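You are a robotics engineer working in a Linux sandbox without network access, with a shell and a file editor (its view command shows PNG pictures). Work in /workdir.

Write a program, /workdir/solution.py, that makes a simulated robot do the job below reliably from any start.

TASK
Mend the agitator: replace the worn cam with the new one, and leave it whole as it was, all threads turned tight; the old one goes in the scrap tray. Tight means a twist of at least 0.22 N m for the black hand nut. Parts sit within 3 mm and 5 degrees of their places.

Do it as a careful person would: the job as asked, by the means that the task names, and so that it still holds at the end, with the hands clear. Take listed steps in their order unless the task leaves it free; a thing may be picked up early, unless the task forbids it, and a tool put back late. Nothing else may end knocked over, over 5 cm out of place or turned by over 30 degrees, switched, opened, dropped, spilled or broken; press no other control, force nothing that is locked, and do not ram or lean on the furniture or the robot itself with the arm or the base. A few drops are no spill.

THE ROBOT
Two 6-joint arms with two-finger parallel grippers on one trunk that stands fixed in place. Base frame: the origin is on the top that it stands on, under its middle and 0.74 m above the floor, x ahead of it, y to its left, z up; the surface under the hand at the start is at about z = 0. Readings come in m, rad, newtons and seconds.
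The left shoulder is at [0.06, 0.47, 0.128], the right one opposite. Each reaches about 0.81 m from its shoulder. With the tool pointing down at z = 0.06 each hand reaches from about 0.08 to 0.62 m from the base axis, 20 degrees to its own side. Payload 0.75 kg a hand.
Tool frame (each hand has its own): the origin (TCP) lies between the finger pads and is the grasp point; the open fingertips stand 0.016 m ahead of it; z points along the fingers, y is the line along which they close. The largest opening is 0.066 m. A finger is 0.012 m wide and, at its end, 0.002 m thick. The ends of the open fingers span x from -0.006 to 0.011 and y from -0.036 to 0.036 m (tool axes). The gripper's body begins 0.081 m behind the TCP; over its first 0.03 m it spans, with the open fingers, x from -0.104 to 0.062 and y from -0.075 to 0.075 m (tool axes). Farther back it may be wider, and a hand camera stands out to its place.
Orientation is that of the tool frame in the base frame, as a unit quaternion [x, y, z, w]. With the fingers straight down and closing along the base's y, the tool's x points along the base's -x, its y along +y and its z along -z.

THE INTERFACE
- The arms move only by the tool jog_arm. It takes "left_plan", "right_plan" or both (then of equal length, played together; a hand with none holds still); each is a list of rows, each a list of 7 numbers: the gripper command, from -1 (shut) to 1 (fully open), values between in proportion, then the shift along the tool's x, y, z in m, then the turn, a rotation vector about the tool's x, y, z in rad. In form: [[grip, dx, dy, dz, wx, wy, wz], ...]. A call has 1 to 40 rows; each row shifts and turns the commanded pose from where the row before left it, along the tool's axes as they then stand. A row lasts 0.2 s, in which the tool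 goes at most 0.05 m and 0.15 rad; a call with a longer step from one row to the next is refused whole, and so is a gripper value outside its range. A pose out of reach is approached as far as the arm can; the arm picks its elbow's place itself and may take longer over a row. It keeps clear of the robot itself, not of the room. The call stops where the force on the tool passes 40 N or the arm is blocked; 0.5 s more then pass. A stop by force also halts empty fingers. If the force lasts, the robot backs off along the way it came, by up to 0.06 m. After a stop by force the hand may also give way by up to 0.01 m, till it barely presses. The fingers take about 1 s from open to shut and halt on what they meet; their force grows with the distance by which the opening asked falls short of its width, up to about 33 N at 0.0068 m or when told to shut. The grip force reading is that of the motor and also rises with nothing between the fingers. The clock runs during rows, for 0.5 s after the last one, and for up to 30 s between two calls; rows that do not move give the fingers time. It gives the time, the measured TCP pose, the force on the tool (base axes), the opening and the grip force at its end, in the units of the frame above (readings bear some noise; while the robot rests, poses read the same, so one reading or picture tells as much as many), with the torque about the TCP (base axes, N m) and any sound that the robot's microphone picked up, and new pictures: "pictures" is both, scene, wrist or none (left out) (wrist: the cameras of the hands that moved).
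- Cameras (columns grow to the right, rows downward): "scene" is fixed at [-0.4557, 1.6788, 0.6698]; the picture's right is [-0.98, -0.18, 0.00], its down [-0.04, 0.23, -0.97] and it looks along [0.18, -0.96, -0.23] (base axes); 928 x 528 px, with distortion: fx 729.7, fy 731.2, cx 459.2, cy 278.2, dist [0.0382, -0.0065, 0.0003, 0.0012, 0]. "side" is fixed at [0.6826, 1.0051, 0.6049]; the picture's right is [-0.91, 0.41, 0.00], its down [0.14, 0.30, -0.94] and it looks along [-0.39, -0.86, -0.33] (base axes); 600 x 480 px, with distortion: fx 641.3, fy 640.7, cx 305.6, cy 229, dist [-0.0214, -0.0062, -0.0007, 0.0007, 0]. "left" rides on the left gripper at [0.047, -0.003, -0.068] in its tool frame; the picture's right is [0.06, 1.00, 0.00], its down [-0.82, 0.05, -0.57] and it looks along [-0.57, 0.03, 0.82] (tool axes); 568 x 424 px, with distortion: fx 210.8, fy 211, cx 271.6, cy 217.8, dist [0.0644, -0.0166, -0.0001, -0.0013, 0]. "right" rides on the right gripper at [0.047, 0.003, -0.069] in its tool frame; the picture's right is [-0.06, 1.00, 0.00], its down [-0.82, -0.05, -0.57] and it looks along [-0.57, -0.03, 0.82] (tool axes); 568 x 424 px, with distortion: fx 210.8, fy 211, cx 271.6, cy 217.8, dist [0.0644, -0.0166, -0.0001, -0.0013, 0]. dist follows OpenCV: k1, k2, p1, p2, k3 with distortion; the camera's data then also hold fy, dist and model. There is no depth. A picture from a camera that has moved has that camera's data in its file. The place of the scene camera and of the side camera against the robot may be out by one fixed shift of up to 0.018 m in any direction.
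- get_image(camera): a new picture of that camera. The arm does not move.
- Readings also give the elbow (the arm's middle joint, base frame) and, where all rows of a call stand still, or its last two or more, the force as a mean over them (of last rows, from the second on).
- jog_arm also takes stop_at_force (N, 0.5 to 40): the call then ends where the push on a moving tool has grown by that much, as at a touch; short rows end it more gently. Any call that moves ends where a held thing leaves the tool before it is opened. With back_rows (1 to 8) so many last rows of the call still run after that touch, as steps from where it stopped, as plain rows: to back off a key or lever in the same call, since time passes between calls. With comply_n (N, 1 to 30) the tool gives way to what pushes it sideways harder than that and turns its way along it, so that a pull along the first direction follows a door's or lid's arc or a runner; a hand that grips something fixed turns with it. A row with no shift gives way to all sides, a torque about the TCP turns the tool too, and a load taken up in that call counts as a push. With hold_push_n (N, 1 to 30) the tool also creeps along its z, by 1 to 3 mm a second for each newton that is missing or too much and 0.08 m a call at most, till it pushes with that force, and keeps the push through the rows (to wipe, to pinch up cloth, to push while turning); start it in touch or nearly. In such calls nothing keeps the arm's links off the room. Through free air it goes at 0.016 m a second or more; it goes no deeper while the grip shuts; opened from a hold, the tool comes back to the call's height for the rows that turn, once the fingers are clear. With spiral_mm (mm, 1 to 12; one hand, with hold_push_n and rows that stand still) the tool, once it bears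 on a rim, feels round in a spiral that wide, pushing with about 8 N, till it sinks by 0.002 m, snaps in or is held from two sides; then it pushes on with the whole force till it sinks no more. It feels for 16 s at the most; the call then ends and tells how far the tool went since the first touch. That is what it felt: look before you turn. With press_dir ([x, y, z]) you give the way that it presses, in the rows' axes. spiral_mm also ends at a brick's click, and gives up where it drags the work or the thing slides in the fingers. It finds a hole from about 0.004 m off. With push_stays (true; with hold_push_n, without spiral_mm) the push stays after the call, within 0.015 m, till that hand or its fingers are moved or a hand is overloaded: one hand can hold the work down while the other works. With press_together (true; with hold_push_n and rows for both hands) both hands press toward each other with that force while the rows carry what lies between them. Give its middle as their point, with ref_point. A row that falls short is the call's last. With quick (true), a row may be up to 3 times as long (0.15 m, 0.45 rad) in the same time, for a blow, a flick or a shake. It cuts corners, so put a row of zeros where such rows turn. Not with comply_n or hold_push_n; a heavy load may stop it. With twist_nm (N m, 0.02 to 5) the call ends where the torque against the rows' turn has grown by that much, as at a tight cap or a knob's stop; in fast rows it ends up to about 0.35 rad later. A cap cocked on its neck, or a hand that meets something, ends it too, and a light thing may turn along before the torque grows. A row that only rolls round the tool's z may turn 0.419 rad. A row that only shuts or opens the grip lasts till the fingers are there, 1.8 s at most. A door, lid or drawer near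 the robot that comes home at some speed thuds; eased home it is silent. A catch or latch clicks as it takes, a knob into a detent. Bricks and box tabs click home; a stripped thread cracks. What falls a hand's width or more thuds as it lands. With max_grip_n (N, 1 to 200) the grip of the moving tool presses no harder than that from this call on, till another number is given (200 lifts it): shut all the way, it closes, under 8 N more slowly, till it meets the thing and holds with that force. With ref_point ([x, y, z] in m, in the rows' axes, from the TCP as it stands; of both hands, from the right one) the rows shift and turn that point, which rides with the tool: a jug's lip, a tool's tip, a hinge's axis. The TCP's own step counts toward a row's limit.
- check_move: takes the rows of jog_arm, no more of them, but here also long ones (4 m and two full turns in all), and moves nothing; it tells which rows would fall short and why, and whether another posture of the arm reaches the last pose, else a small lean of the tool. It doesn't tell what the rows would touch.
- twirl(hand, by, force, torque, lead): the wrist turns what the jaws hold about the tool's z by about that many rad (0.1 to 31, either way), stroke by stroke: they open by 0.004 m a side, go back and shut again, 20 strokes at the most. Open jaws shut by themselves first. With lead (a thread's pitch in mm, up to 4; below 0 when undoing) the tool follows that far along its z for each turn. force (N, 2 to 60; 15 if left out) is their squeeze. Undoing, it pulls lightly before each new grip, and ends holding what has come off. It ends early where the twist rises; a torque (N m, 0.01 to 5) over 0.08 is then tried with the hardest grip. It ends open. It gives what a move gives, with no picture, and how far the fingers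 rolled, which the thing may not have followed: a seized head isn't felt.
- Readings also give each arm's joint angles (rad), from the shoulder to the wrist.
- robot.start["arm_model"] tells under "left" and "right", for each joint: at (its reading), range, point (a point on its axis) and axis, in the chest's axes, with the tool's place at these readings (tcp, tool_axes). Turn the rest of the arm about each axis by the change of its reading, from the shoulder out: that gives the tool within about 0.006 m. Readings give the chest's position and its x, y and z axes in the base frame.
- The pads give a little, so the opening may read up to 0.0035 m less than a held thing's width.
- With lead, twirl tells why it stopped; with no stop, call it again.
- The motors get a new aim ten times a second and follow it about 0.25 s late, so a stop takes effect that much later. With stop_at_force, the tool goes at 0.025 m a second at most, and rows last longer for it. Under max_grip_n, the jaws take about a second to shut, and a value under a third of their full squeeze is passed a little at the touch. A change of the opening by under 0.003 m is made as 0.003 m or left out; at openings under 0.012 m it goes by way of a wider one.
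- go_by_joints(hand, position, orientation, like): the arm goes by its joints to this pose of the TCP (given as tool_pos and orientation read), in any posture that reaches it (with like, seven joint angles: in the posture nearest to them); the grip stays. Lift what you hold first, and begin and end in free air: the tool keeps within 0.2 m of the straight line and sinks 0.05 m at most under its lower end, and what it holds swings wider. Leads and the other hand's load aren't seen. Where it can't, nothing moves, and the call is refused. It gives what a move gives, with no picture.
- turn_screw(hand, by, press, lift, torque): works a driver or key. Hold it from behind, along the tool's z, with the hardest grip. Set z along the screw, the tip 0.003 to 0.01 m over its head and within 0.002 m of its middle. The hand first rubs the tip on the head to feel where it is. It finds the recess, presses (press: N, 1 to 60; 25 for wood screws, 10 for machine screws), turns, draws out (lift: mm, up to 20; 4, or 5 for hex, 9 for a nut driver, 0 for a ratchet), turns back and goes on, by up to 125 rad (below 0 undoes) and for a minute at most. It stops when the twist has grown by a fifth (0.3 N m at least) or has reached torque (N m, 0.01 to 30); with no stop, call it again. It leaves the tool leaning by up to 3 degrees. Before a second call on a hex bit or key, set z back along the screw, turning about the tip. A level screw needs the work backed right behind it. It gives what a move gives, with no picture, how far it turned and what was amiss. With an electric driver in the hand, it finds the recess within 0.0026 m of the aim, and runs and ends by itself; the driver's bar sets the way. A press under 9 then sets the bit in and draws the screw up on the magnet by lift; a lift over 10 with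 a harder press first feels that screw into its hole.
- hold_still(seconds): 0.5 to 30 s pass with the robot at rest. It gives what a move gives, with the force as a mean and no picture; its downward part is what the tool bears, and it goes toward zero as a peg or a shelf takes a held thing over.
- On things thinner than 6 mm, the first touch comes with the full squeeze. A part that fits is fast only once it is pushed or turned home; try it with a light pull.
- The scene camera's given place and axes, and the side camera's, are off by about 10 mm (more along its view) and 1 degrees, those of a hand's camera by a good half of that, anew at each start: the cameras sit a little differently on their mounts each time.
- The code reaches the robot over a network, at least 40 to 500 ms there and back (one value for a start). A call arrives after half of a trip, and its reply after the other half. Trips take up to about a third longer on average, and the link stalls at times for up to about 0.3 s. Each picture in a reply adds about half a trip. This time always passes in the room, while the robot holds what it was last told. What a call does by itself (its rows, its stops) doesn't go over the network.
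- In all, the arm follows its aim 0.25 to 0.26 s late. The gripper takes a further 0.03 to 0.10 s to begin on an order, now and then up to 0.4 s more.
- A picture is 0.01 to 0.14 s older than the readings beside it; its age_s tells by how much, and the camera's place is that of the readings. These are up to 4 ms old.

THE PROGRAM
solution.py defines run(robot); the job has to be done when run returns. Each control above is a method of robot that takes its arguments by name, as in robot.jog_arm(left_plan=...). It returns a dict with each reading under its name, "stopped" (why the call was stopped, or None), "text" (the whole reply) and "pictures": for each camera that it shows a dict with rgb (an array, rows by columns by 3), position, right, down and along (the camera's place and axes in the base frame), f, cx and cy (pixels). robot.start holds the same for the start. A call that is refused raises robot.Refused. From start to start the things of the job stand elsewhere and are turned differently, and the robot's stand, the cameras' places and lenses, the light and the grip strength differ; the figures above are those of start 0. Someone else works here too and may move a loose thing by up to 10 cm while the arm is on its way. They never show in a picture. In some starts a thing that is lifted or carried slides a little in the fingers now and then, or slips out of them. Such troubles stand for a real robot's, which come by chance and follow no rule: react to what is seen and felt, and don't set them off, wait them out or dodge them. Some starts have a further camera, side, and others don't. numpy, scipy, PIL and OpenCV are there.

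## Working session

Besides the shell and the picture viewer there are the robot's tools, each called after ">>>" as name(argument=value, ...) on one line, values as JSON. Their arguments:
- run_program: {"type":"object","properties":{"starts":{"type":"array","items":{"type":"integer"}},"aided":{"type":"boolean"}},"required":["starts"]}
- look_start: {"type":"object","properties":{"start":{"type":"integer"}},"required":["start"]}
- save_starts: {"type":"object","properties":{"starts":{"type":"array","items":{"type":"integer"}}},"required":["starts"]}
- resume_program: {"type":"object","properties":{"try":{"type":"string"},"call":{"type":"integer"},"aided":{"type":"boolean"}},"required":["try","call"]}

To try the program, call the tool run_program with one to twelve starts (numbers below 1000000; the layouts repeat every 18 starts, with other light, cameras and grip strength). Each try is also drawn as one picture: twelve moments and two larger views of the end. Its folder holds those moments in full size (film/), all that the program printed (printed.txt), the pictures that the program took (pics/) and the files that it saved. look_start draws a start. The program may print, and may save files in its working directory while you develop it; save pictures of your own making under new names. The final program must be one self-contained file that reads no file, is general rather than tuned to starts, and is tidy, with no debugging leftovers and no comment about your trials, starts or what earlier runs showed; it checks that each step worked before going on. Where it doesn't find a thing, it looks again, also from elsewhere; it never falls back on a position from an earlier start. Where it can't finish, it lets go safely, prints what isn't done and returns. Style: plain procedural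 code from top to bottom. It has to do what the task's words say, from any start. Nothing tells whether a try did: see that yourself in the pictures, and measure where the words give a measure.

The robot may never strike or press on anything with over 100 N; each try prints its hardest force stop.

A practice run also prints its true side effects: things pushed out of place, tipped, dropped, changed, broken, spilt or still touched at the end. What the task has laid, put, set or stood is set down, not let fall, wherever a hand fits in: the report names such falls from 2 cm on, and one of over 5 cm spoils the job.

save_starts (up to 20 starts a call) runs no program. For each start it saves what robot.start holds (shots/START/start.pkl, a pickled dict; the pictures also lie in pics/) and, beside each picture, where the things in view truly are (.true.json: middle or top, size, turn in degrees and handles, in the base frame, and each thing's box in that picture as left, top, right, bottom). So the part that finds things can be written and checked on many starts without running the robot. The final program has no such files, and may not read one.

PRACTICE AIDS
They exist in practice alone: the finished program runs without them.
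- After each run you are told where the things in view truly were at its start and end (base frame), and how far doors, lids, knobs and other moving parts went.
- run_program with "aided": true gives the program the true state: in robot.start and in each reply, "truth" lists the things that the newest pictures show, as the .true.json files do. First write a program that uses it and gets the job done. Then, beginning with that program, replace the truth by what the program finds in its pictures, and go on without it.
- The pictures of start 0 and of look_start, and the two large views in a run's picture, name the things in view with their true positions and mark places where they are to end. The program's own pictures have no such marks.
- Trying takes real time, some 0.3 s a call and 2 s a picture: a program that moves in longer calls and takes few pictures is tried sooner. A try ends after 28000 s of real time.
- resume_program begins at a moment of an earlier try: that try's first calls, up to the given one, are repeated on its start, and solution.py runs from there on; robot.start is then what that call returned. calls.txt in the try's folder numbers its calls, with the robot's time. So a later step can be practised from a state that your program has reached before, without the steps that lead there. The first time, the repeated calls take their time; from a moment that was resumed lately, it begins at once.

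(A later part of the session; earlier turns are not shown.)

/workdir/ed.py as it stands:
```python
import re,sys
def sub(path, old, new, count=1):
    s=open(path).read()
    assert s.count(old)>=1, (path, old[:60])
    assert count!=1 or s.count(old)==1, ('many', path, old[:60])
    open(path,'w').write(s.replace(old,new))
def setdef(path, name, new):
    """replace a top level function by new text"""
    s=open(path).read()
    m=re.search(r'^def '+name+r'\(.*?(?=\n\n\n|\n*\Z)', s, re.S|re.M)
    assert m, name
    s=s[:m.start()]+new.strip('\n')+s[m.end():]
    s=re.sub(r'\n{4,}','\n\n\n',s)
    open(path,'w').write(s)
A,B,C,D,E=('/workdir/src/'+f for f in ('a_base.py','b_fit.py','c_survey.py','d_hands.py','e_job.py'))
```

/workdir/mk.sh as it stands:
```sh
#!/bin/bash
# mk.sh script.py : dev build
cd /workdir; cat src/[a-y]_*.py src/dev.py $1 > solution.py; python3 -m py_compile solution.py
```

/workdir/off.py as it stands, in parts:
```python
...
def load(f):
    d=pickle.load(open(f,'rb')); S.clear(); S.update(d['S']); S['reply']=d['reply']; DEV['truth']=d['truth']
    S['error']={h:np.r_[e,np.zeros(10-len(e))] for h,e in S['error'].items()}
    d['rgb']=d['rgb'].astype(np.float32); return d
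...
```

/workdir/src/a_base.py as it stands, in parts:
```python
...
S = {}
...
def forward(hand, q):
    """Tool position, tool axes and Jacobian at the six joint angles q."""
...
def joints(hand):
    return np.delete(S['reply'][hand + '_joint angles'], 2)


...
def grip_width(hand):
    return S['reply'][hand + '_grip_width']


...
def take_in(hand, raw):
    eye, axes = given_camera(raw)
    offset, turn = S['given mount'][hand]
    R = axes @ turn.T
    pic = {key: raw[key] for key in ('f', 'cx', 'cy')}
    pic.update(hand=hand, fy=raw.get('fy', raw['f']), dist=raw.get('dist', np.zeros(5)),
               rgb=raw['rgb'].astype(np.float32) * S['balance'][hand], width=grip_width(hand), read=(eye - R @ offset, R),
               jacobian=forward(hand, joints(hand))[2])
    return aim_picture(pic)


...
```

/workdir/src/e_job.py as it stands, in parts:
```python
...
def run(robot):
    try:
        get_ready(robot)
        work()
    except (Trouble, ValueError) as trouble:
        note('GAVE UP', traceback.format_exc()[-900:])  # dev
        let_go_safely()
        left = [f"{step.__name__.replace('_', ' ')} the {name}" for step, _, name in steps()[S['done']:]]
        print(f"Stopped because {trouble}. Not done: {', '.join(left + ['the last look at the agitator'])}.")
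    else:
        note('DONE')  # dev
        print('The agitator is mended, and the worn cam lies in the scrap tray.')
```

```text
truly, at the start (base frame, m): agitator base middle [0.218, -0.028, 0.096], turned -53.0 degrees; agitator auger middle [0.218, -0.028, 0.09], turned -53.0 degrees; new cam middle [0.295, 0.285, 0.016], turned -90.0 degrees; thrust ring middle [0.218, -0.028, 0.153], turned -53.0 degrees; black hand nut middle [0.218, -0.028, 0.169], turned -53.0 degrees; blue softener cap middle [0.218, -0.028, 0.201], turned -53.0 degrees; worn cam middle [0.218, -0.028, 0.136], turned -53.0 degrees; scrap tray top [0.308, -0.278, 0.005], turned -115.0 degrees; spares tray middle [0.315, 0.24, 0.007], turned -90.0 degrees; agitator leaflet middle [0.53, -0.021, 0.133], turned -95.0 degrees; scrap tray middle [0.308, -0.278, 0.015], turned -115.0 degrees
truly, at the end (base frame, m): agitator base middle [0.219, -0.031, 0.096], turned -53.0 degrees; agitator auger middle [0.219, -0.031, 0.09], turned -53.0 degrees; new cam middle [0.295, 0.285, 0.016], turned -90.0 degrees; thrust ring middle [0.219, -0.031, 0.153], turned -53.0 degrees; black hand nut middle [0.219, -0.031, 0.169], turned -53.0 degrees; blue softener cap middle [0.193, -0.1, 0.224], turned -53.0 degrees; worn cam middle [0.219, -0.031, 0.136], turned -53.0 degrees; scrap tray top [0.308, -0.278, 0.005], turned -115.0 degrees; scrap tray middle [0.308, -0.278, 0.015], turned -115.0 degrees; agitator leaflet middle [0.53, -0.021, 0.133], turned -95.0 degrees; spares tray middle [0.315, 0.24, 0.007], turned -90.0 degrees
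module>
  File "solution.py", line 1789, in run
    work()
    ~~~~^^
  File "solution.py", line 1767, in work
    attempt(step, hand, name)
    ~~~~~~~^^^^^^^^^^^^^^^^^^
  File "solution.py", line 1736, in attempt
    step(hand, name)
    ~~~~^^^^^^^^^^^^
  File "solution.py", line 1651, in put_aside
    take_off(hand, name)
    ~~~~~~~~^^^^^^^^^^^^
  File "solution.py", line 1291, in take_off
    see_held(hand, photo(hand))
    ~~~~~~~~^^^^^^^^^^^^^^^^^^^
  File "solution.py", line 1224, in see_held
    fit, before = search([0.0], 0.012, (-0.006, 0.0, 0.006)), held['up']
                  ~~~~~~^^^^^^^^^^^^^^^^^^^^^^^^^^^^^^^^^^^^
  File "solution.py", line 1219, in search
    return best_of(find_part(pic, held['name'], p + R @ held['offset'], span,
                             turn_between(UP, R @ rot([0, swung, 0]) @ held['up']), rises, 0.1, possible)
                   for swung in swings)
  File "solution.py", line 678, in best_of
    return max(filter(None, fits), key=lambda fit: fit['share'] * fit['count'], default=None)
  File "solution.py", line 1219, in <genexpr>
    return best_of(find_part(pic, held['name'], p + R @ held['offset'], span,
                   ~~~~~~~~~^^^^^^^^^^^^^^^^^^^^^^^^^^^^^^^^^^^^^^^^^^^^^^^^^
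                             turn_between(UP, R @ rot([0, swung, 0]) @ held['up']), rises, 0.1, possible)
                             ^^^^^^^^^^^^^^^^^^^^^^^^^^^^^^^^^^^^^^^^^^^^^^^^^^^^^^^^^^^^^^^^^^^^^^^^^^^^
  File "solution.py", line 688, in find_part
    return best_of(fit for fit in fits if fit and possible(fit))
  File "solution.py", line 678, in best_of
    return max(filter(None, fits), key=lambda fit: fit['share'] * fit['count'], default=None)
  File "solution.py", line 688, in <genexpr>
    return best_of(fit for fit in fits if fit and possible(fit))
                                                  ~~~~~~~~^^^^^
  File "solution.py", line 1216, in possible
    and (held['name'] != 'cap' or hole_contrast(pic, fit, CAP_HOLE[1]) > 0.3))
                                  ~~~~~~~~~~~~~^^^^^^^^^^^^^^^^^^^^^^^
  File "solution.py", line 728, in hole_contrast
    return np.linalg.norm(colours - cv2.medianBlur(colours, 5), axis=2)[3:6, 3:6].max()
                                    ~~~~~~~~~~~~~~^^^^^^^^^^^^
cv2.error: OpenCV(4.12.0) /io/opencv/modules/imgproc/src/median_blur.simd.hpp:887: error: (-210:Unsupported format or combination of formats)  in function 'medianBlur'

start 92: the program crashed; ended at 72 s after 57 calls; force stops 0; side effects: agitator auger is still touched; agitator cup is still touched; picture: runs/027_start92/film.png
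truly, at the start (base frame, m): agitator base middle [0.228, -0.017, 0.096], turned -127.0 degrees; agitator auger middle [0.228, -0.017, 0.09], turned -127.0 degrees; new cam middle [0.295, 0.285, 0.016], turned -90.0 degrees; thrust ring middle [0.228, -0.017, 0.153], turned -127.0 degrees; black hand nut middle [0.228, -0.017, 0.169], turned -127.0 degrees; blue softener cap middle [0.228, -0.017, 0.201], turned -127.0 degrees; worn cam middle [0.228, -0.017, 0.136], turned -127.0 degrees; scrap tray top [0.307, -0.251, 0.005], turned -83.0 degrees; scrap tray middle [0.307, -0.251, 0.015], turned -83.0 degrees; spares tray middle [0.315, 0.24, 0.007], turned -90.0 degrees; agitator leaflet middle [0.528, -0.023, 0.133], turned -93.0 degrees
truly, at the end (base frame, m): agitator base middle [0.229, -0.021, 0.096], turned -128.0 degrees; agitator auger middle [0.229, -0.021, 0.09], turned -128.0 degrees; new cam middle [0.295, 0.285, 0.016], turned -90.0 degrees; thrust ring middle [0.229, -0.021, 0.153], turned -128.0 degrees; black hand nut middle [0.229, -0.021, 0.169], turned -128.0 degrees; blue softener cap middle [0.201, -0.093, 0.222], turned -128.0 degrees; worn cam middle [0.229, -0.021, 0.136], turned -128.0 degrees; scrap tray middle [0.307, -0.251, 0.015], turned -83.0 degrees; agitator leaflet middle [0.528, -0.023, 0.133], turned -93.0 degrees; spares tray middle [0.315, 0.24, 0.007], turned -90.0 degrees
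module>
  File "solution.py", line 1789, in run
    work()
    ~~~~^^
  File "solution.py", line 1767, in work
    attempt(step, hand, name)
    ~~~~~~~^^^^^^^^^^^^^^^^^^
  File "solution.py", line 1736, in attempt
    step(hand, name)
    ~~~~^^^^^^^^^^^^
  File "solution.py", line 1651, in put_aside
    take_off(hand, name)
    ~~~~~~~~^^^^^^^^^^^^
  File "solution.py", line 1291, in take_off
    see_held(hand, photo(hand))
    ~~~~~~~~^^^^^^^^^^^^^^^^^^^
  File "solution.py", line 1224, in see_held
    fit, before = search([0.0], 0.012, (-0.006, 0.0, 0.006)), held['up']
                  ~~~~~~^^^^^^^^^^^^^^^^^^^^^^^^^^^^^^^^^^^^
  File "solution.py", line 1219, in search
    return best_of(find_part(pic, held['name'], p + R @ held['offset'], span,
                             turn_between(UP, R @ rot([0, swung, 0]) @ held['up']), rises, 0.1, possible)
                   for swung in swings)
  File "solution.py", line 678, in best_of
    return max(filter(None, fits), key=lambda fit: fit['share'] * fit['count'], default=None)
  File "solution.py", line 1219, in <genexpr>
    return best_of(find_part(pic, held['name'], p + R @ held['offset'], span,
                   ~~~~~~~~~^^^^^^^^^^^^^^^^^^^^^^^^^^^^^^^^^^^^^^^^^^^^^^^^^
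                             turn_between(UP, R @ rot([0, swung, 0]) @ held['up']), rises, 0.1, possible)
                             ^^^^^^^^^^^^^^^^^^^^^^^^^^^^^^^^^^^^^^^^^^^^^^^^^^^^^^^^^^^^^^^^^^^^^^^^^^^^
  File "solution.py", line 688, in find_part
    return best_of(fit for fit in fits if fit and possible(fit))
  File "solution.py", line 678, in best_of
    return max(filter(None, fits), key=lambda fit: fit['share'] * fit['count'], default=None)
  File "solution.py", line 688, in <genexpr>
    return best_of(fit for fit in fits if fit and possible(fit))
                                                  ~~~~~~~~^^^^^
  File "solution.py", line 1216, in possible
    and (held['name'] != 'cap' or hole_contrast(pic, fit, CAP_HOLE[1]) > 0.3))
                                  ~~~~~~~~~~~~~^^^^^^^^^^^^^^^^^^^^^^^
  File "solution.py", line 728, in hole_contrast
    return np.linalg.norm(colours - cv2.medianBlur(colours, 5), axis=2)[3:6, 3:6].max()
                                    ~~~~~~~~~~~~~~^^^^^^^^^^^^
cv2.error: OpenCV(4.12.0) /io/opencv/modules/imgproc/src/median_blur.simd.hpp:887: error: (-210:Unsupported format or combination of formats)  in function 'medianBlur'

start 93: the program crashed; ended at 71 s after 57 calls; force stops 0; side effects: agitator auger is still touched; agitator cup is still touched; picture: runs/027_start93/film.png
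truly, at the start (base frame, m): agitator base middle [0.257, -0.001, 0.096], turned -78.0 degrees; agitator auger middle [0.257, -0.001, 0.09], turned -78.0 degrees; new cam middle [0.295, 0.285, 0.016], turned -90.0 degrees; thrust ring middle [0.257, -0.001, 0.153], turned -78.0 degrees; black hand nut middle [0.257, -0.001, 0.169], turned -78.0 degrees; blue softener cap middle [0.257, -0.001, 0.201], turned -78.0 degrees; worn cam middle [0.257, -0.001, 0.136], turned -78.0 degrees; scrap tray top [0.311, -0.236, 0.005], turned -82.0 degrees; spares tray middle [0.315, 0.24, 0.007], turned -90.0 degrees; scrap tray middle [0.311, -0.236, 0.015], turned -82.0 degrees; agitator leaflet middle [0.543, -0.047, 0.133], turned -91.0 degrees
truly, at the end (base frame, m): agitator base middle [0.257, -0.006, 0.096], turned -78.0 degrees; agitator auger middle [0.257, -0.006, 0.09], turned -78.0 degrees; new cam middle [0.295, 0.285, 0.016], turned -90.0 degrees; thrust ring middle [0.257, -0.006, 0.153], turned -78.0 degrees; black hand nut middle [0.257, -0.006, 0.169], turned -78.0 degrees; blue softener cap middle [0.227, -0.076, 0.223], turned -77.0 degrees; worn cam middle [0.257, -0.006, 0.136], turned -78.0 degrees; scrap tray top [0.311, -0.236, 0.005], turned -82.0 degrees; scrap tray middle [0.311, -0.236, 0.015], turned -82.0 degrees; spares tray middle [0.315, 0.24, 0.007], turned -90.0 degrees; agitator leaflet middle [0.543, -0.047, 0.133], turned -91.0 degrees
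module>
  File "solution.py", line 1789, in run
    work()
    ~~~~^^
  File "solution.py", line 1767, in work
    attempt(step, hand, name)
    ~~~~~~~^^^^^^^^^^^^^^^^^^
  File "solution.py", line 1736, in attempt
    step(hand, name)
    ~~~~^^^^^^^^^^^^
  File "solution.py", line 1651, in put_aside
    take_off(hand, name)
    ~~~~~~~~^^^^^^^^^^^^
  File "solution.py", line 1291, in take_off
    see_held(hand, photo(hand))
    ~~~~~~~~^^^^^^^^^^^^^^^^^^^
  File "solution.py", line 1224, in see_held
    fit, before = search([0.0], 0.012, (-0.006, 0.0, 0.006)), held['up']
                  ~~~~~~^^^^^^^^^^^^^^^^^^^^^^^^^^^^^^^^^^^^
  File "solution.py", line 1219, in search
    return best_of(find_part(pic, held['name'], p + R @ held['offset'], span,
                             turn_between(UP, R @ rot([0, swung, 0]) @ held['up']), rises, 0.1, possible)
                   for swung in swings)
  File "solution.py", line 678, in best_of
    return max(filter(None, fits), key=lambda fit: fit['share'] * fit['count'], default=None)
  File "solution.py", line 1219, in <genexpr>
    return best_of(find_part(pic, held['name'], p + R @ held['offset'], span,
                   ~~~~~~~~~^^^^^^^^^^^^^^^^^^^^^^^^^^^^^^^^^^^^^^^^^^^^^^^^^
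                             turn_between(UP, R @ rot([0, swung, 0]) @ held['up']), rises, 0.1, possible)
                             ^^^^^^^^^^^^^^^^^^^^^^^^^^^^^^^^^^^^^^^^^^^^^^^^^^^^^^^^^^^^^^^^^^^^^^^^^^^^
  File "solution.py", line 688, in find_part
    return best_of(fit for fit in fits if fit and possible(fit))
  File "solution.py", line 678, in best_of
    return max(filter(None, fits), key=lambda fit: fit['share'] * fit['count'], default=None)
  File "solution.py", line 688, in <genexpr>
    return best_of(fit for fit in fits if fit and possible(fit))
                                                  ~~~~~~~~^^^^^
  File "solution.py", line 1216, in possible
    and (held['name'] != 'cap' or hole_contrast(pic, fit, CAP_HOLE[1]) > 0.3))
                                  ~~~~~~~~~~~~~^^^^^^^^^^^^^^^^^^^^^^^
  File "solution.py", line 728, in hole_contrast
    return np.linalg.norm(colours - cv2.medianBlur(colours, 5), axis=2)[3:6, 3:6].max()
                                    ~~~~~~~~~~~~~~^^^^^^^^^^^^
cv2.error: OpenCV(4.12.0) /io/opencv/modules/imgproc/src/median_blur.simd.hpp:887: error: (-210:Unsupported format or combination of formats)  in function 'medianBlur'

start 94: the program crashed; ended at 96 s after 59 calls; force stops 0; side effects: agitator auger is still touched; agitator cup is still touched; picture: runs/027_start94/film.png
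truly, at the start (base frame, m): agitator base middle [0.185, -0.09, 0.096], turned -91.0 degrees; agitator auger middle [0.185, -0.09, 0.09], turned -91.0 degrees; new cam middle [0.245, 0.235, 0.016], turned -90.0 degrees; thrust ring middle [0.185, -0.09, 0.153], turned -91.0 degrees; black hand nut middle [0.185, -0.09, 0.169], turned -91.0 degrees; blue softener cap middle [0.185, -0.09, 0.201], turned -91.0 degrees; worn cam middle [0.185, -0.09, 0.136], turned -91.0 degrees; scrap tray top [0.243, -0.326, 0.005], turned -91.0 degrees; scrap tray middle [0.243, -0.326, 0.015], turned -91.0 degrees; agitator leaflet middle [0.477, -0.068, 0.133], turned -87.0 degrees; spares tray middle [0.265, 0.19, 0.007], turned -90.0 degrees
truly, at the end (base frame, m): agitator base middle [0.186, -0.094, 0.096], turned -90.0 degrees; agitator auger middle [0.186, -0.094, 0.09], turned -90.0 degrees; new cam middle [0.245, 0.235, 0.016], turned -90.0 degrees; thrust ring middle [0.186, -0.094, 0.153], turned -90.0 degrees; black hand nut middle [0.186, -0.094, 0.169], turned -90.0 degrees; blue softener cap middle [0.163, -0.166, 0.225], turned -90.0 degrees; worn cam middle [0.186, -0.094, 0.136], turned -90.0 degrees; scrap tray top [0.243, -0.326, 0.005], turned -91.0 degrees; scrap tray middle [0.243, -0.326, 0.015], turned -91.0 degrees; agitator leaflet middle [0.477, -0.068, 0.133], turned -87.0 degrees; spares tray middle [0.265, 0.19, 0.007], turned -90.0 degrees
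module>
  File "solution.py", line 1789, in run
    work()
    ~~~~^^
  File "solution.py", line 1767, in work
    attempt(step, hand, name)
    ~~~~~~~^^^^^^^^^^^^^^^^^^
  File "solution.py", line 1736, in attempt
    step(hand, name)
    ~~~~^^^^^^^^^^^^
  File "solution.py", line 1651, in put_aside
    take_off(hand, name)
    ~~~~~~~~^^^^^^^^^^^^
  File "solution.py", line 1291, in take_off
    see_held(hand, photo(hand))
    ~~~~~~~~^^^^^^^^^^^^^^^^^^^
  File "solution.py", line 1224, in see_held
    fit, before = search([0.0], 0.012, (-0.006, 0.0, 0.006)), held['up']
                  ~~~~~~^^^^^^^^^^^^^^^^^^^^^^^^^^^^^^^^^^^^
  File "solution.py", line 1219, in search
    return best_of(find_part(pic, held['name'], p + R @ held['offset'], span,
                             turn_between(UP, R @ rot([0, swung, 0]) @ held['up']), rises, 0.1, possible)
                   for swung in swings)
  File "solution.py", line 678, in best_of
    return max(filter(None, fits), key=lambda fit: fit['share'] * fit['count'], default=None)
  File "solution.py", line 1219, in <genexpr>
    return best_of(find_part(pic, held['name'], p + R @ held['offset'], span,
                   ~~~~~~~~~^^^^^^^^^^^^^^^^^^^^^^^^^^^^^^^^^^^^^^^^^^^^^^^^^
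                             turn_between(UP, R @ rot([0, swung, 0]) @ held['up']), rises, 0.1, possible)
                             ^^^^^^^^^^^^^^^^^^^^^^^^^^^^^^^^^^^^^^^^^^^^^^^^^^^^^^^^^^^^^^^^^^^^^^^^^^^^
  File "solution.py", line 688, in find_part
    return best_of(fit for fit in fits if fit and possible(fit))
  File "solution.py", line 678, in best_of
    return max(filter(None, fits), key=lambda fit: fit['share'] * fit['count'], default=None)
  File "solution.py", line 688, in <genexpr>
    return best_of(fit for fit in fits if fit and possible(fit))
                                                  ~~~~~~~~^^^^^
  File "solution.py", line 1216, in possible
    and (held['name'] != 'cap' or hole_contrast(pic, fit, CAP_HOLE[1]) > 0.3))
                                  ~~~~~~~~~~~~~^^^^^^^^^^^^^^^^^^^^^^^
  File "solution.py", line 728, in hole_contrast
    return np.linalg.norm(colours - cv2.medianBlur(colours, 5), axis=2)[3:6, 3:6].max()
                                    ~~~~~~~~~~~~~~^^^^^^^^^^^^
cv2.error: OpenCV(4.12.0) /io/opencv/modules/imgproc/src/median_blur.simd.hpp:887: error: (-210:Unsupported format or combination of formats)  in function 'medianBlur'

start 95: the program crashed; ended at 90 s after 61 calls; force stops 0; side effects: agitator auger is still touched; agitator cup is still touched; picture: runs/027_start95/film.png
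truly, at the start (base frame, m): agitator base middle [0.18, -0.115, 0.096], turned -80.0 degrees; agitator auger middle [0.18, -0.115, 0.09], turned -80.0 degrees; new cam middle [0.245, 0.235, 0.016], turned -90.0 degrees; thrust ring middle [0.18, -0.115, 0.153], turned -80.0 degrees; blue softener cap middle [0.18, -0.115, 0.201], turned -80.0 degrees; worn cam middle [0.18, -0.115, 0.136], turned -80.0 degrees; scrap tray top [0.263, -0.328, 0.005], turned -93.0 degrees; scrap tray middle [0.263, -0.328, 0.015], turned -93.0 degrees; spares tray middle [0.265, 0.19, 0.007], turned -90.0 degrees; agitator leaflet middle [0.479, -0.036, 0.133], turned -95.0 degrees
truly, at the end (base frame, m): agitator base middle [0.181, -0.118, 0.096], turned -80.0 degrees; agitator auger middle [0.181, -0.118, 0.09], turned -80.0 degrees; new cam middle [0.245, 0.235, 0.016], turned -90.0 degrees; thrust ring middle [0.181, -0.118, 0.153], turned -80.0 degrees; black hand nut middle [0.181, -0.118, 0.169], turned -80.0 degrees; blue softener cap middle [0.157, -0.189, 0.225], turned -79.0 degrees; worn cam middle [0.181, -0.118, 0.136], turned -80.0 degrees; scrap tray top [0.263, -0.328, 0.005], turned -93.0 degrees; scrap tray middle [0.263, -0.328, 0.015], turned -93.0 degrees; agitator leaflet middle [0.479, -0.036, 0.133], turned -95.0 degrees; spares tray middle [0.265, 0.19, 0.007], turned -90.0 degrees
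module>
  File "solution.py", line 1789, in run
    work()
    ~~~~^^
  File "solution.py", line 1767, in work
    attempt(step, hand, name)
    ~~~~~~~^^^^^^^^^^^^^^^^^^
  File "solution.py", line 1736, in attempt
    step(hand, name)
    ~~~~^^^^^^^^^^^^
  File "solution.py", line 1651, in put_aside
    take_off(hand, name)
    ~~~~~~~~^^^^^^^^^^^^
  File "solution.py", line 1291, in take_off
    see_held(hand, photo(hand))
    ~~~~~~~~^^^^^^^^^^^^^^^^^^^
  File "solution.py", line 1224, in see_held
    fit, before = search([0.0], 0.012, (-0.006, 0.0, 0.006)), held['up']
                  ~~~~~~^^^^^^^^^^^^^^^^^^^^^^^^^^^^^^^^^^^^
  File "solution.py", line 1219, in search
    return best_of(find_part(pic, held['name'], p + R @ held['offset'], span,
                             turn_between(UP, R @ rot([0, swung, 0]) @ held['up']), rises, 0.1, possible)
                   for swung in swings)
  File "solution.py", line 678, in best_of
    return max(filter(None, fits), key=lambda fit: fit['share'] * fit['count'], default=None)
  File "solution.py", line 1219, in <genexpr>
    return best_of(find_part(pic, held['name'], p + R @ held['offset'], span,
                   ~~~~~~~~~^^^^^^^^^^^^^^^^^^^^^^^^^^^^^^^^^^^^^^^^^^^^^^^^^
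                             turn_between(UP, R @ rot([0, swung, 0]) @ held['up']), rises, 0.1, possible)
                             ^^^^^^^^^^^^^^^^^^^^^^^^^^^^^^^^^^^^^^^^^^^^^^^^^^^^^^^^^^^^^^^^^^^^^^^^^^^^
  File "solution.py", line 688, in find_part
    return best_of(fit for fit in fits if fit and possible(fit))
  File "solution.py", line 678, in best_of
    return max(filter(None, fits), key=lambda fit: fit['share'] * fit['count'], default=None)
  File "solution.py", line 688, in <genexpr>
    return best_of(fit for fit in fits if fit and possible(fit))
                                                  ~~~~~~~~^^^^^
  File "solution.py", line 1216, in possible
    and (held['name'] != 'cap' or hole_contrast(pic, fit, CAP_HOLE[1]) > 0.3))
                                  ~~~~~~~~~~~~~^^^^^^^^^^^^^^^^^^^^^^^
  File "solution.py", line 728, in hole_contrast
    return np.linalg.norm(colours - cv2.medianBlur(colours, 5), axis=2)[3:6, 3:6].max()
                                    ~~~~~~~~~~~~~~^^^^^^^^^^^^
cv2.error: OpenCV(4.12.0) /io/opencv/modules/imgproc/src/median_blur.simd.hpp:887: error: (-210:Unsupported format or combination of formats)  in function 'medianBlur'

start 97: the program crashed; ended at 82 s after 57 calls; force stops 0; side effects: agitator auger is still touched; agitator cup is still touched; picture: runs/027_start97/film.png
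truly, at the start (base frame, m): agitator base middle [0.173, 0.008, 0.096], turned -80.0 degrees; agitator auger middle [0.173, 0.008, 0.09], turned -80.0 degrees; new cam middle [0.195, 0.285, 0.016], turned -90.0 degrees; thrust ring middle [0.173, 0.008, 0.153], turned -80.0 degrees; black hand nut middle [0.173, 0.008, 0.169], turned -80.0 degrees; blue softener cap middle [0.173, 0.008, 0.201], turned -80.0 degrees; worn cam middle [0.173, 0.008, 0.136], turned -80.0 degrees; scrap tray top [0.199, -0.243, 0.005], turned -108.0 degrees; agitator leaflet middle [0.439, -0.041, 0.133], turned -88.0 degrees; scrap tray middle [0.199, -0.243, 0.015], turned -108.0 degrees; spares tray middle [0.215, 0.24, 0.007], turned -90.0 degrees
truly, at the end (base frame, m): agitator base middle [0.174, 0.014, 0.096], turned -79.0 degrees; agitator auger middle [0.174, 0.014, 0.09], turned -79.0 degrees; new cam middle [0.195, 0.285, 0.016], turned -90.0 degrees; thrust ring middle [0.174, 0.014, 0.153], turned -79.0 degrees; black hand nut middle [0.174, 0.014, 0.169], turned -79.0 degrees; blue softener cap middle [0.155, 0.088, 0.221], turned -79.0 degrees; worn cam middle [0.174, 0.014, 0.136], turned -79.0 degrees; scrap tray top [0.199, -0.243, 0.005], turned -108.0 degrees; spares tray middle [0.215, 0.24, 0.007], turned -90.0 degrees; agitator leaflet middle [0.439, -0.041, 0.133], turned -88.0 degrees; scrap tray middle [0.199, -0.243, 0.015], turned -108.0 degrees
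module>
  File "solution.py", line 1789, in run
    work()
    ~~~~^^
  File "solution.py", line 1767, in work
    attempt(step, hand, name)
    ~~~~~~~^^^^^^^^^^^^^^^^^^
  File "solution.py", line 1736, in attempt
    step(hand, name)
    ~~~~^^^^^^^^^^^^
  File "solution.py", line 1651, in put_aside
    take_off(hand, name)
    ~~~~~~~~^^^^^^^^^^^^
  File "solution.py", line 1291, in take_off
    see_held(hand, photo(hand))
    ~~~~~~~~^^^^^^^^^^^^^^^^^^^
  File "solution.py", line 1224, in see_held
    fit, before = search([0.0], 0.012, (-0.006, 0.0, 0.006)), held['up']
                  ~~~~~~^^^^^^^^^^^^^^^^^^^^^^^^^^^^^^^^^^^^
  File "solution.py", line 1219, in search
    return best_of(find_part(pic, held['name'], p + R @ held['offset'], span,
                             turn_between(UP, R @ rot([0, swung, 0]) @ held['up']), rises, 0.1, possible)
                   for swung in swings)
  File "solution.py", line 678, in best_of
    return max(filter(None, fits), key=lambda fit: fit['share'] * fit['count'], default=None)
  File "solution.py", line 1219, in <genexpr>
    return best_of(find_part(pic, held['name'], p + R @ held['offset'], span,
                   ~~~~~~~~~^^^^^^^^^^^^^^^^^^^^^^^^^^^^^^^^^^^^^^^^^^^^^^^^^
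                             turn_between(UP, R @ rot([0, swung, 0]) @ held['up']), rises, 0.1, possible)
                             ^^^^^^^^^^^^^^^^^^^^^^^^^^^^^^^^^^^^^^^^^^^^^^^^^^^^^^^^^^^^^^^^^^^^^^^^^^^^
  File "solution.py", line 688, in find_part
    return best_of(fit for fit in fits if fit and possible(fit))
  File "solution.py", line 678, in best_of
    return max(filter(None, fits), key=lambda fit: fit['share'] * fit['count'], default=None)
  File "solution.py", line 688, in <genexpr>
    return best_of(fit for fit in fits if fit and possible(fit))
                                                  ~~~~~~~~^^^^^
  File "solution.py", line 1216, in possible
    and (held['name'] != 'cap' or hole_contrast(pic, fit, CAP_HOLE[1]) > 0.3))
                                  ~~~~~~~~~~~~~^^^^^^^^^^^^^^^^^^^^^^^
  File "solution.py", line 728, in hole_contrast
    return np.linalg.norm(colours - cv2.medianBlur(colours, 5), axis=2)[3:6, 3:6].max()
                                    ~~~~~~~~~~~~~~^^^^^^^^^^^^
cv2.error: OpenCV(4.12.0) /io/opencv/modules/imgproc/src/median_blur.simd.hpp:887: error: (-210:Unsupported format or combination of formats)  in function 'medianBlur'

start 100: the program crashed; ended at 85 s after 58 calls; force stops 0; side effects: agitator auger is still touched; agitator cup is still touched; picture: runs/027_start100/film.png
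truly, at the start (base frame, m): agitator base middle [0.182, -0.044, 0.096], turned -118.0 degrees; agitator auger middle [0.182, -0.044, 0.09], turned -118.0 degrees; new cam middle [0.295, 0.285, 0.016], turned -90.0 degrees; thrust ring middle [0.182, -0.044, 0.153], turned -118.0 degrees; black hand nut middle [0.182, -0.044, 0.169], turned -118.0 degrees; blue softener cap middle [0.182, -0.044, 0.201], turned -118.0 degrees; worn cam middle [0.182, -0.044, 0.136], turned -118.0 degrees; scrap tray top [0.307, -0.264, 0.005], turned -102.0 degrees; scrap tray middle [0.307, -0.264, 0.015], turned -102.0 degrees; spares tray middle [0.315, 0.24, 0.007], turned -90.0 degrees; agitator leaflet middle [0.54, -0.032, 0.133], turned -89.0 degrees
truly, at the end (base frame, m): agitator base middle [0.184, -0.046, 0.096], turned -118.0 degrees; agitator auger middle [0.184, -0.046, 0.09], turned -118.0 degrees; new cam middle [0.295, 0.285, 0.016], turned -90.0 degrees; thrust ring middle [0.184, -0.046, 0.153], turned -118.0 degrees; black hand nut middle [0.184, -0.046, 0.169], turned -118.0 degrees; blue softener cap middle [0.163, -0.119, 0.222], turned -117.0 degrees; worn cam middle [0.184, -0.046, 0.136], turned -118.0 degrees; scrap tray top [0.307, -0.264, 0.005], turned -102.0 degrees; scrap tray middle [0.307, -0.264, 0.015], turned -102.0 degrees; spares tray middle [0.315, 0.24, 0.007], turned -90.0 degrees; agitator leaflet middle [0.54, -0.032, 0.133], turned -89.0 degrees
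module>
  File "solution.py", line 1789, in run
    work()
    ~~~~^^
  File "solution.py", line 1767, in work
    attempt(step, hand, name)
    ~~~~~~~^^^^^^^^^^^^^^^^^^
  File "solution.py", line 1736, in attempt
    step(hand, name)
    ~~~~^^^^^^^^^^^^
  File "solution.py", line 1651, in put_aside
    take_off(hand, name)
    ~~~~~~~~^^^^^^^^^^^^
  File "solution.py", line 1291, in take_off
    see_held(hand, photo(hand))
    ~~~~~~~~^^^^^^^^^^^^^^^^^^^
  File "solution.py", line 1224, in see_held
    fit, before = search([0.0], 0.012, (-0.006, 0.0, 0.006)), held['up']
                  ~~~~~~^^^^^^^^^^^^^^^^^^^^^^^^^^^^^^^^^^^^
  File "solution.py", line 1219, in search
    return best_of(find_part(pic, held['name'], p + R @ held['offset'], span,
                             turn_between(UP, R @ rot([0, swung, 0]) @ held['up']), rises, 0.1, possible)
                   for swung in swings)
  File "solution.py", line 678, in best_of
    return max(filter(None, fits), key=lambda fit: fit['share'] * fit['count'], default=None)
  File "solution.py", line 1219, in <genexpr>
    return best_of(find_part(pic, held['name'], p + R @ held['offset'], span,
                   ~~~~~~~~~^^^^^^^^^^^^^^^^^^^^^^^^^^^^^^^^^^^^^^^^^^^^^^^^^
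                             turn_between(UP, R @ rot([0, swung, 0]) @ held['up']), rises, 0.1, possible)
                             ^^^^^^^^^^^^^^^^^^^^^^^^^^^^^^^^^^^^^^^^^^^^^^^^^^^^^^^^^^^^^^^^^^^^^^^^^^^^
  File "solution.py", line 688, in find_part
    return best_of(fit for fit in fits if fit and possible(fit))
  File "solution.py", line 678, in best_of
    return max(filter(None, fits), key=lambda fit: fit['share'] * fit['count'], default=None)
  File "solution.py", line 688, in <genexpr>
    return best_of(fit for fit in fits if fit and possible(fit))
                                                  ~~~~~~~~^^^^^
  File "solution.py", line 1216, in possible
    and (held['name'] != 'cap' or hole_contrast(pic, fit, CAP_HOLE[1]) > 0.3))
                                  ~~~~~~~~~~~~~^^^^^^^^^^^^^^^^^^^^^^^
  File "solution.py", line 728, in hole_contrast
    return np.linalg.norm(colours - cv2.medianBlur(colours, 5), axis=2)[3:6, 3:6].max()
                                    ~~~~~~~~~~~~~~^^^^^^^^^^^^
cv2.error: OpenCV(4.12.0) /io/opencv/modules/imgproc/src/median_blur.simd.hpp:887: error: (-210:Unsupported format or combination of formats)  in function 'medianBlur'

start 101: the program crashed; ended at 69 s after 59 calls; force stops 0; side effects: agitator auger is still touched; agitator cup is still touched; picture: runs/027_start101/film.png
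truly, at the start (base frame, m): agitator base middle [0.204, -0.049, 0.096], turned -84.0 degrees; agitator auger middle [0.204, -0.049, 0.09], turned -84.0 degrees; new cam middle [0.195, 0.285, 0.016], turned -90.0 degrees; thrust ring middle [0.204, -0.049, 0.153], turned -84.0 degrees; black hand nut middle [0.204, -0.049, 0.169], turned -84.0 degrees; blue softener cap middle [0.204, -0.049, 0.201], turned -84.0 degrees; worn cam middle [0.204, -0.049, 0.136], turned -84.0 degrees; scrap tray top [0.215, -0.27, 0.005], turned -76.0 degrees; agitator leaflet middle [0.415, -0.05, 0.133], turned -90.0 degrees; scrap tray middle [0.215, -0.27, 0.015], turned -76.0 degrees; spares tray middle [0.215, 0.24, 0.007], turned -90.0 degrees
truly, at the end (base frame, m): agitator base middle [0.204, -0.054, 0.096], turned -84.0 degrees; agitator auger middle [0.204, -0.054, 0.09], turned -84.0 degrees; new cam middle [0.195, 0.285, 0.016], turned -90.0 degrees; thrust ring middle [0.204, -0.054, 0.153], turned -84.0 degrees; black hand nut middle [0.204, -0.054, 0.169], turned -84.0 degrees; blue softener cap middle [0.179, -0.126, 0.223], turned -83.0 degrees; worn cam middle [0.204, -0.054, 0.136], turned -84.0 degrees; scrap tray top [0.215, -0.27, 0.005], turned -76.0 degrees; agitator leaflet middle [0.415, -0.05, 0.133], turned -90.0 degrees; scrap tray middle [0.215, -0.27, 0.015], turned -76.0 degrees; spares tray middle [0.215, 0.24, 0.007], turned -90.0 degrees
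module>
  File "solution.py", line 1789, in run
    work()
    ~~~~^^
  File "solution.py", line 1767, in work
    attempt(step, hand, name)
    ~~~~~~~^^^^^^^^^^^^^^^^^^
  File "solution.py", line 1736, in attempt
    step(hand, name)
    ~~~~^^^^^^^^^^^^
  File "solution.py", line 1651, in put_aside
    take_off(hand, name)
    ~~~~~~~~^^^^^^^^^^^^
  File "solution.py", line 1291, in take_off
    see_held(hand, photo(hand))
    ~~~~~~~~^^^^^^^^^^^^^^^^^^^
  File "solution.py", line 1224, in see_held
    fit, before = search([0.0], 0.012, (-0.006, 0.0, 0.006)), held['up']
                  ~~~~~~^^^^^^^^^^^^^^^^^^^^^^^^^^^^^^^^^^^^
  File "solution.py", line 1219, in search
    return best_of(find_part(pic, held['name'], p + R @ held['offset'], span,
                             turn_between(UP, R @ rot([0, swung, 0]) @ held['up']), rises, 0.1, possible)
                   for swung in swings)
  File "solution.py", line 678, in best_of
    return max(filter(None, fits), key=lambda fit: fit['share'] * fit['count'], default=None)
  File "solution.py", line 1219, in <genexpr>
    return best_of(find_part(pic, held['name'], p + R @ held['offset'], span,
                   ~~~~~~~~~^^^^^^^^^^^^^^^^^^^^^^^^^^^^^^^^^^^^^^^^^^^^^^^^^
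                             turn_between(UP, R @ rot([0, swung, 0]) @ held['up']), rises, 0.1, possible)
                             ^^^^^^^^^^^^^^^^^^^^^^^^^^^^^^^^^^^^^^^^^^^^^^^^^^^^^^^^^^^^^^^^^^^^^^^^^^^^
  File "solution.py", line 688, in find_part
    return best_of(fit for fit in fits if fit and possible(fit))
  File "solution.py", line 678, in best_of
    return max(filter(None, fits), key=lambda fit: fit['share'] * fit['count'], default=None)
  File "solution.py", line 688, in <genexpr>
    return best_of(fit for fit in fits if fit and possible(fit))
                                                  ~~~~~~~~^^^^^
  File "solution.py", line 1216, in possible
    and (held['name'] != 'cap' or hole_contrast(pic, fit, CAP_HOLE[1]) > 0.3))
                                  ~~~~~~~~~~~~~^^^^^^^^^^^^^^^^^^^^^^^
  File "solution.py", line 728, in hole_contrast
    return np.linalg.norm(colours - cv2.medianBlur(colours, 5), axis=2)[3:6, 3:6].max()
                                    ~~~~~~~~~~~~~~^^^^^^^^^^^^
cv2.error: OpenCV(4.12.0) /io/opencv/modules/imgproc/src/median_blur.simd.hpp:887: error: (-210:Unsupported format or combination of formats)  in function 'medianBlur'

start 104: the program crashed; ended at 73 s after 58 calls; force stops 0; side effects: agitator auger is still touched; agitator cup is still touched; picture: runs/027_start104/film.png
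truly, at the start (base frame, m): agitator base middle [0.199, -0.01, 0.096], turned -123.0 degrees; agitator auger middle [0.199, -0.01, 0.09], turned -123.0 degrees; new cam middle [0.295, 0.285, 0.016], turned -90.0 degrees; thrust ring middle [0.199, -0.01, 0.153], turned -123.0 degrees; black hand nut middle [0.199, -0.01, 0.169], turned -123.0 degrees; blue softener cap middle [0.199, -0.01, 0.201], turned -123.0 degrees; worn cam middle [0.199, -0.01, 0.136], turned -123.0 degrees; scrap tray top [0.285, -0.279, 0.005], turned -87.0 degrees; scrap tray middle [0.285, -0.279, 0.015], turned -87.0 degrees; spares tray middle [0.315, 0.24, 0.007], turned -90.0 degrees; agitator leaflet middle [0.526, -0.024, 0.133], turned -89.0 degrees
truly, at the end (base frame, m): agitator base middle [0.201, -0.015, 0.096], turned -123.0 degrees; agitator auger middle [0.201, -0.015, 0.09], turned -123.0 degrees; new cam middle [0.295, 0.285, 0.016], turned -90.0 degrees; thrust ring middle [0.201, -0.015, 0.153], turned -123.0 degrees; black hand nut middle [0.201, -0.015, 0.169], turned -123.0 degrees; blue softener cap middle [0.178, -0.087, 0.22], turned -122.0 degrees; worn cam middle [0.201, -0.015, 0.136], turned -123.0 degrees; scrap tray top [0.285, -0.279, 0.005], turned -87.0 degrees; scrap tray middle [0.285, -0.279, 0.015], turned -87.0 degrees; spares tray middle [0.315, 0.24, 0.007], turned -90.0 degrees; agitator leaflet middle [0.526, -0.024, 0.133], turned -89.0 degrees
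module>
  File "solution.py", line 1789, in run
    work()
    ~~~~^^
  File "solution.py", line 1767, in work
    attempt(step, hand, name)
    ~~~~~~~^^^^^^^^^^^^^^^^^^
  File "solution.py", line 1736, in attempt
    step(hand, name)
    ~~~~^^^^^^^^^^^^
  File "solution.py", line 1651, in put_aside
    take_off(hand, name)
    ~~~~~~~~^^^^^^^^^^^^
  File "solution.py", line 1291, in take_off
    see_held(hand, photo(hand))
    ~~~~~~~~^^^^^^^^^^^^^^^^^^^
  File "solution.py", line 1224, in see_held
    fit, before = search([0.0], 0.012, (-0.006, 0.0, 0.006)), held['up']
                  ~~~~~~^^^^^^^^^^^^^^^^^^^^^^^^^^^^^^^^^^^^
  File "solution.py", line 1219, in search
    return best_of(find_part(pic, held['name'], p + R @ held['offset'], span,
                             turn_between(UP, R @ rot([0, swung, 0]) @ held['up']), rises, 0.1, possible)
                   for swung in swings)
  File "solution.py", line 678, in best_of
    return max(filter(None, fits), key=lambda fit: fit['share'] * fit['count'], default=None)
  File "solution.py", line 1219, in <genexpr>
    return best_of(find_part(pic, held['name'], p + R @ held['offset'], span,
                   ~~~~~~~~~^^^^^^^^^^^^^^^^^^^^^^^^^^^^^^^^^^^^^^^^^^^^^^^^^
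                             turn_between(UP, R @ rot([0, swung, 0]) @ held['up']), rises, 0.1, possible)
                             ^^^^^^^^^^^^^^^^^^^^^^^^^^^^^^^^^^^^^^^^^^^^^^^^^^^^^^^^^^^^^^^^^^^^^^^^^^^^
  File "solution.py", line 688, in find_part
    return best_of(fit for fit in fits if fit and possible(fit))
  File "solution.py", line 678, in best_of
    return max(filter(None, fits), key=lambda fit: fit['share'] * fit['count'], default=None)
  File "solution.py", line 688, in <genexpr>
    return best_of(fit for fit in fits if fit and possible(fit))
                                                  ~~~~~~~~^^^^^
  File "solution.py", line 1216, in possible
    and (held['name'] != 'cap' or hole_contrast(pic, fit, CAP_HOLE[1]) > 0.3))
                                  ~~~~~~~~~~~~~^^^^^^^^^^^^^^^^^^^^^^^
  File "solution.py", line 728, in hole_contrast
    return np.linalg.norm(colours - cv2.medianBlur(colours, 5), axis=2)[3:6, 3:6].max()
                                    ~~~~~~~~~~~~~~^^^^^^^^^^^^
cv2.error: OpenCV(4.12.0) /io/opencv/modules/imgproc/src/median_blur.simd.hpp:887: error: (-210:Unsupported format or combination of formats)  in function 'medianBlur'
```

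```bash
cd /workdir && python3 - <<'EOF'
exec(open('/workdir/ed.py').read())
sub(A,"""               rgb=raw['rgb'].astype(np.float32) * S['balance'][hand], width=grip_width(hand), read=(eye - R @ offset, R),
               jacobian=forward(hand, joints(hand))[2])""","""               rgb=(raw['rgb'] * S['balance'][hand]).astype(np.float32), width=grip_width(hand),
               read=(eye - R @ offset, R), jacobian=forward(hand, joints(hand))[2])""")
sub(E,"except (Trouble, ValueError) as trouble:","except Exception as trouble:")
EOF
grep -v -E "creep|settle" runs/027_start89/dbg.txt | tail -12 | cut -c1-200; ./mk.sh none.py
python3 - <<'EOF'
import numpy as np,glob,pickle
d=pickle.load(open(sorted(glob.glob('/workdir/shots/0/start.pkl'))[0],'rb')); print(type(d['pictures']['left']['rgb']), d['pictures']['left']['rgb'].dtype)
EOF
```

```text
[60 77s]    >> jog_arm {} ['head pan, tilt: [-0.257, 1.114]']
[61 78s]    >> jog_arm {} ['head pan, tilt: [-0.257, 1.114]']
[62 79s]    >> jog_arm {} ['head pan, tilt: [-0.257, 1.114]']
[63 82s]    >> jog_arm {} ['head pan, tilt: [-0.257, 1.114]']
[64 85s]    >> jog_arm {} ['head pan, tilt: [-0.257, 1.114]']
[67 86s]    >> jog_arm {} ['head pan, tilt: [-0.257, 1.114]']
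[67 86s] eased right [241.98  32.44 103.7 ] z [19.34 53.77] yaw 70.265 F [-0.4, -0.3, 3.7] Tz 0.190 w 47.000 32.100 
[68 88s]    >> jog_arm {} ['head pan, tilt: [-0.257, 1.114]']
[68 88s] opened right [242.43  32.04 100.51] z [19.52 53.63] yaw 70.054 F [-0.9, -0.7, 1.7] Tz 0.010 w 65.900 0.000 base:[252, 22, 96] y-82 t0 | scrap:[277, -258, 15] y-99 t0
[69 90s]    >> jog_arm {} ['head pan, tilt: [-0.257, 1.114]']
[70 94s]    >> go_by_joints {'hand': 'right', 'position': [0.21190070511675108, -0.35805280628592817, 0.27568636733951796], 'like': [1.23, -0.023, 0.0, 2.508, -0.0, -0.0, -0.0], 'orientation': [-0.334
[71 95s]    >> jog_arm {} ['head pan, tilt: [-0.257, 1.114]']
<class 'numpy.ndarray'> uint8
```

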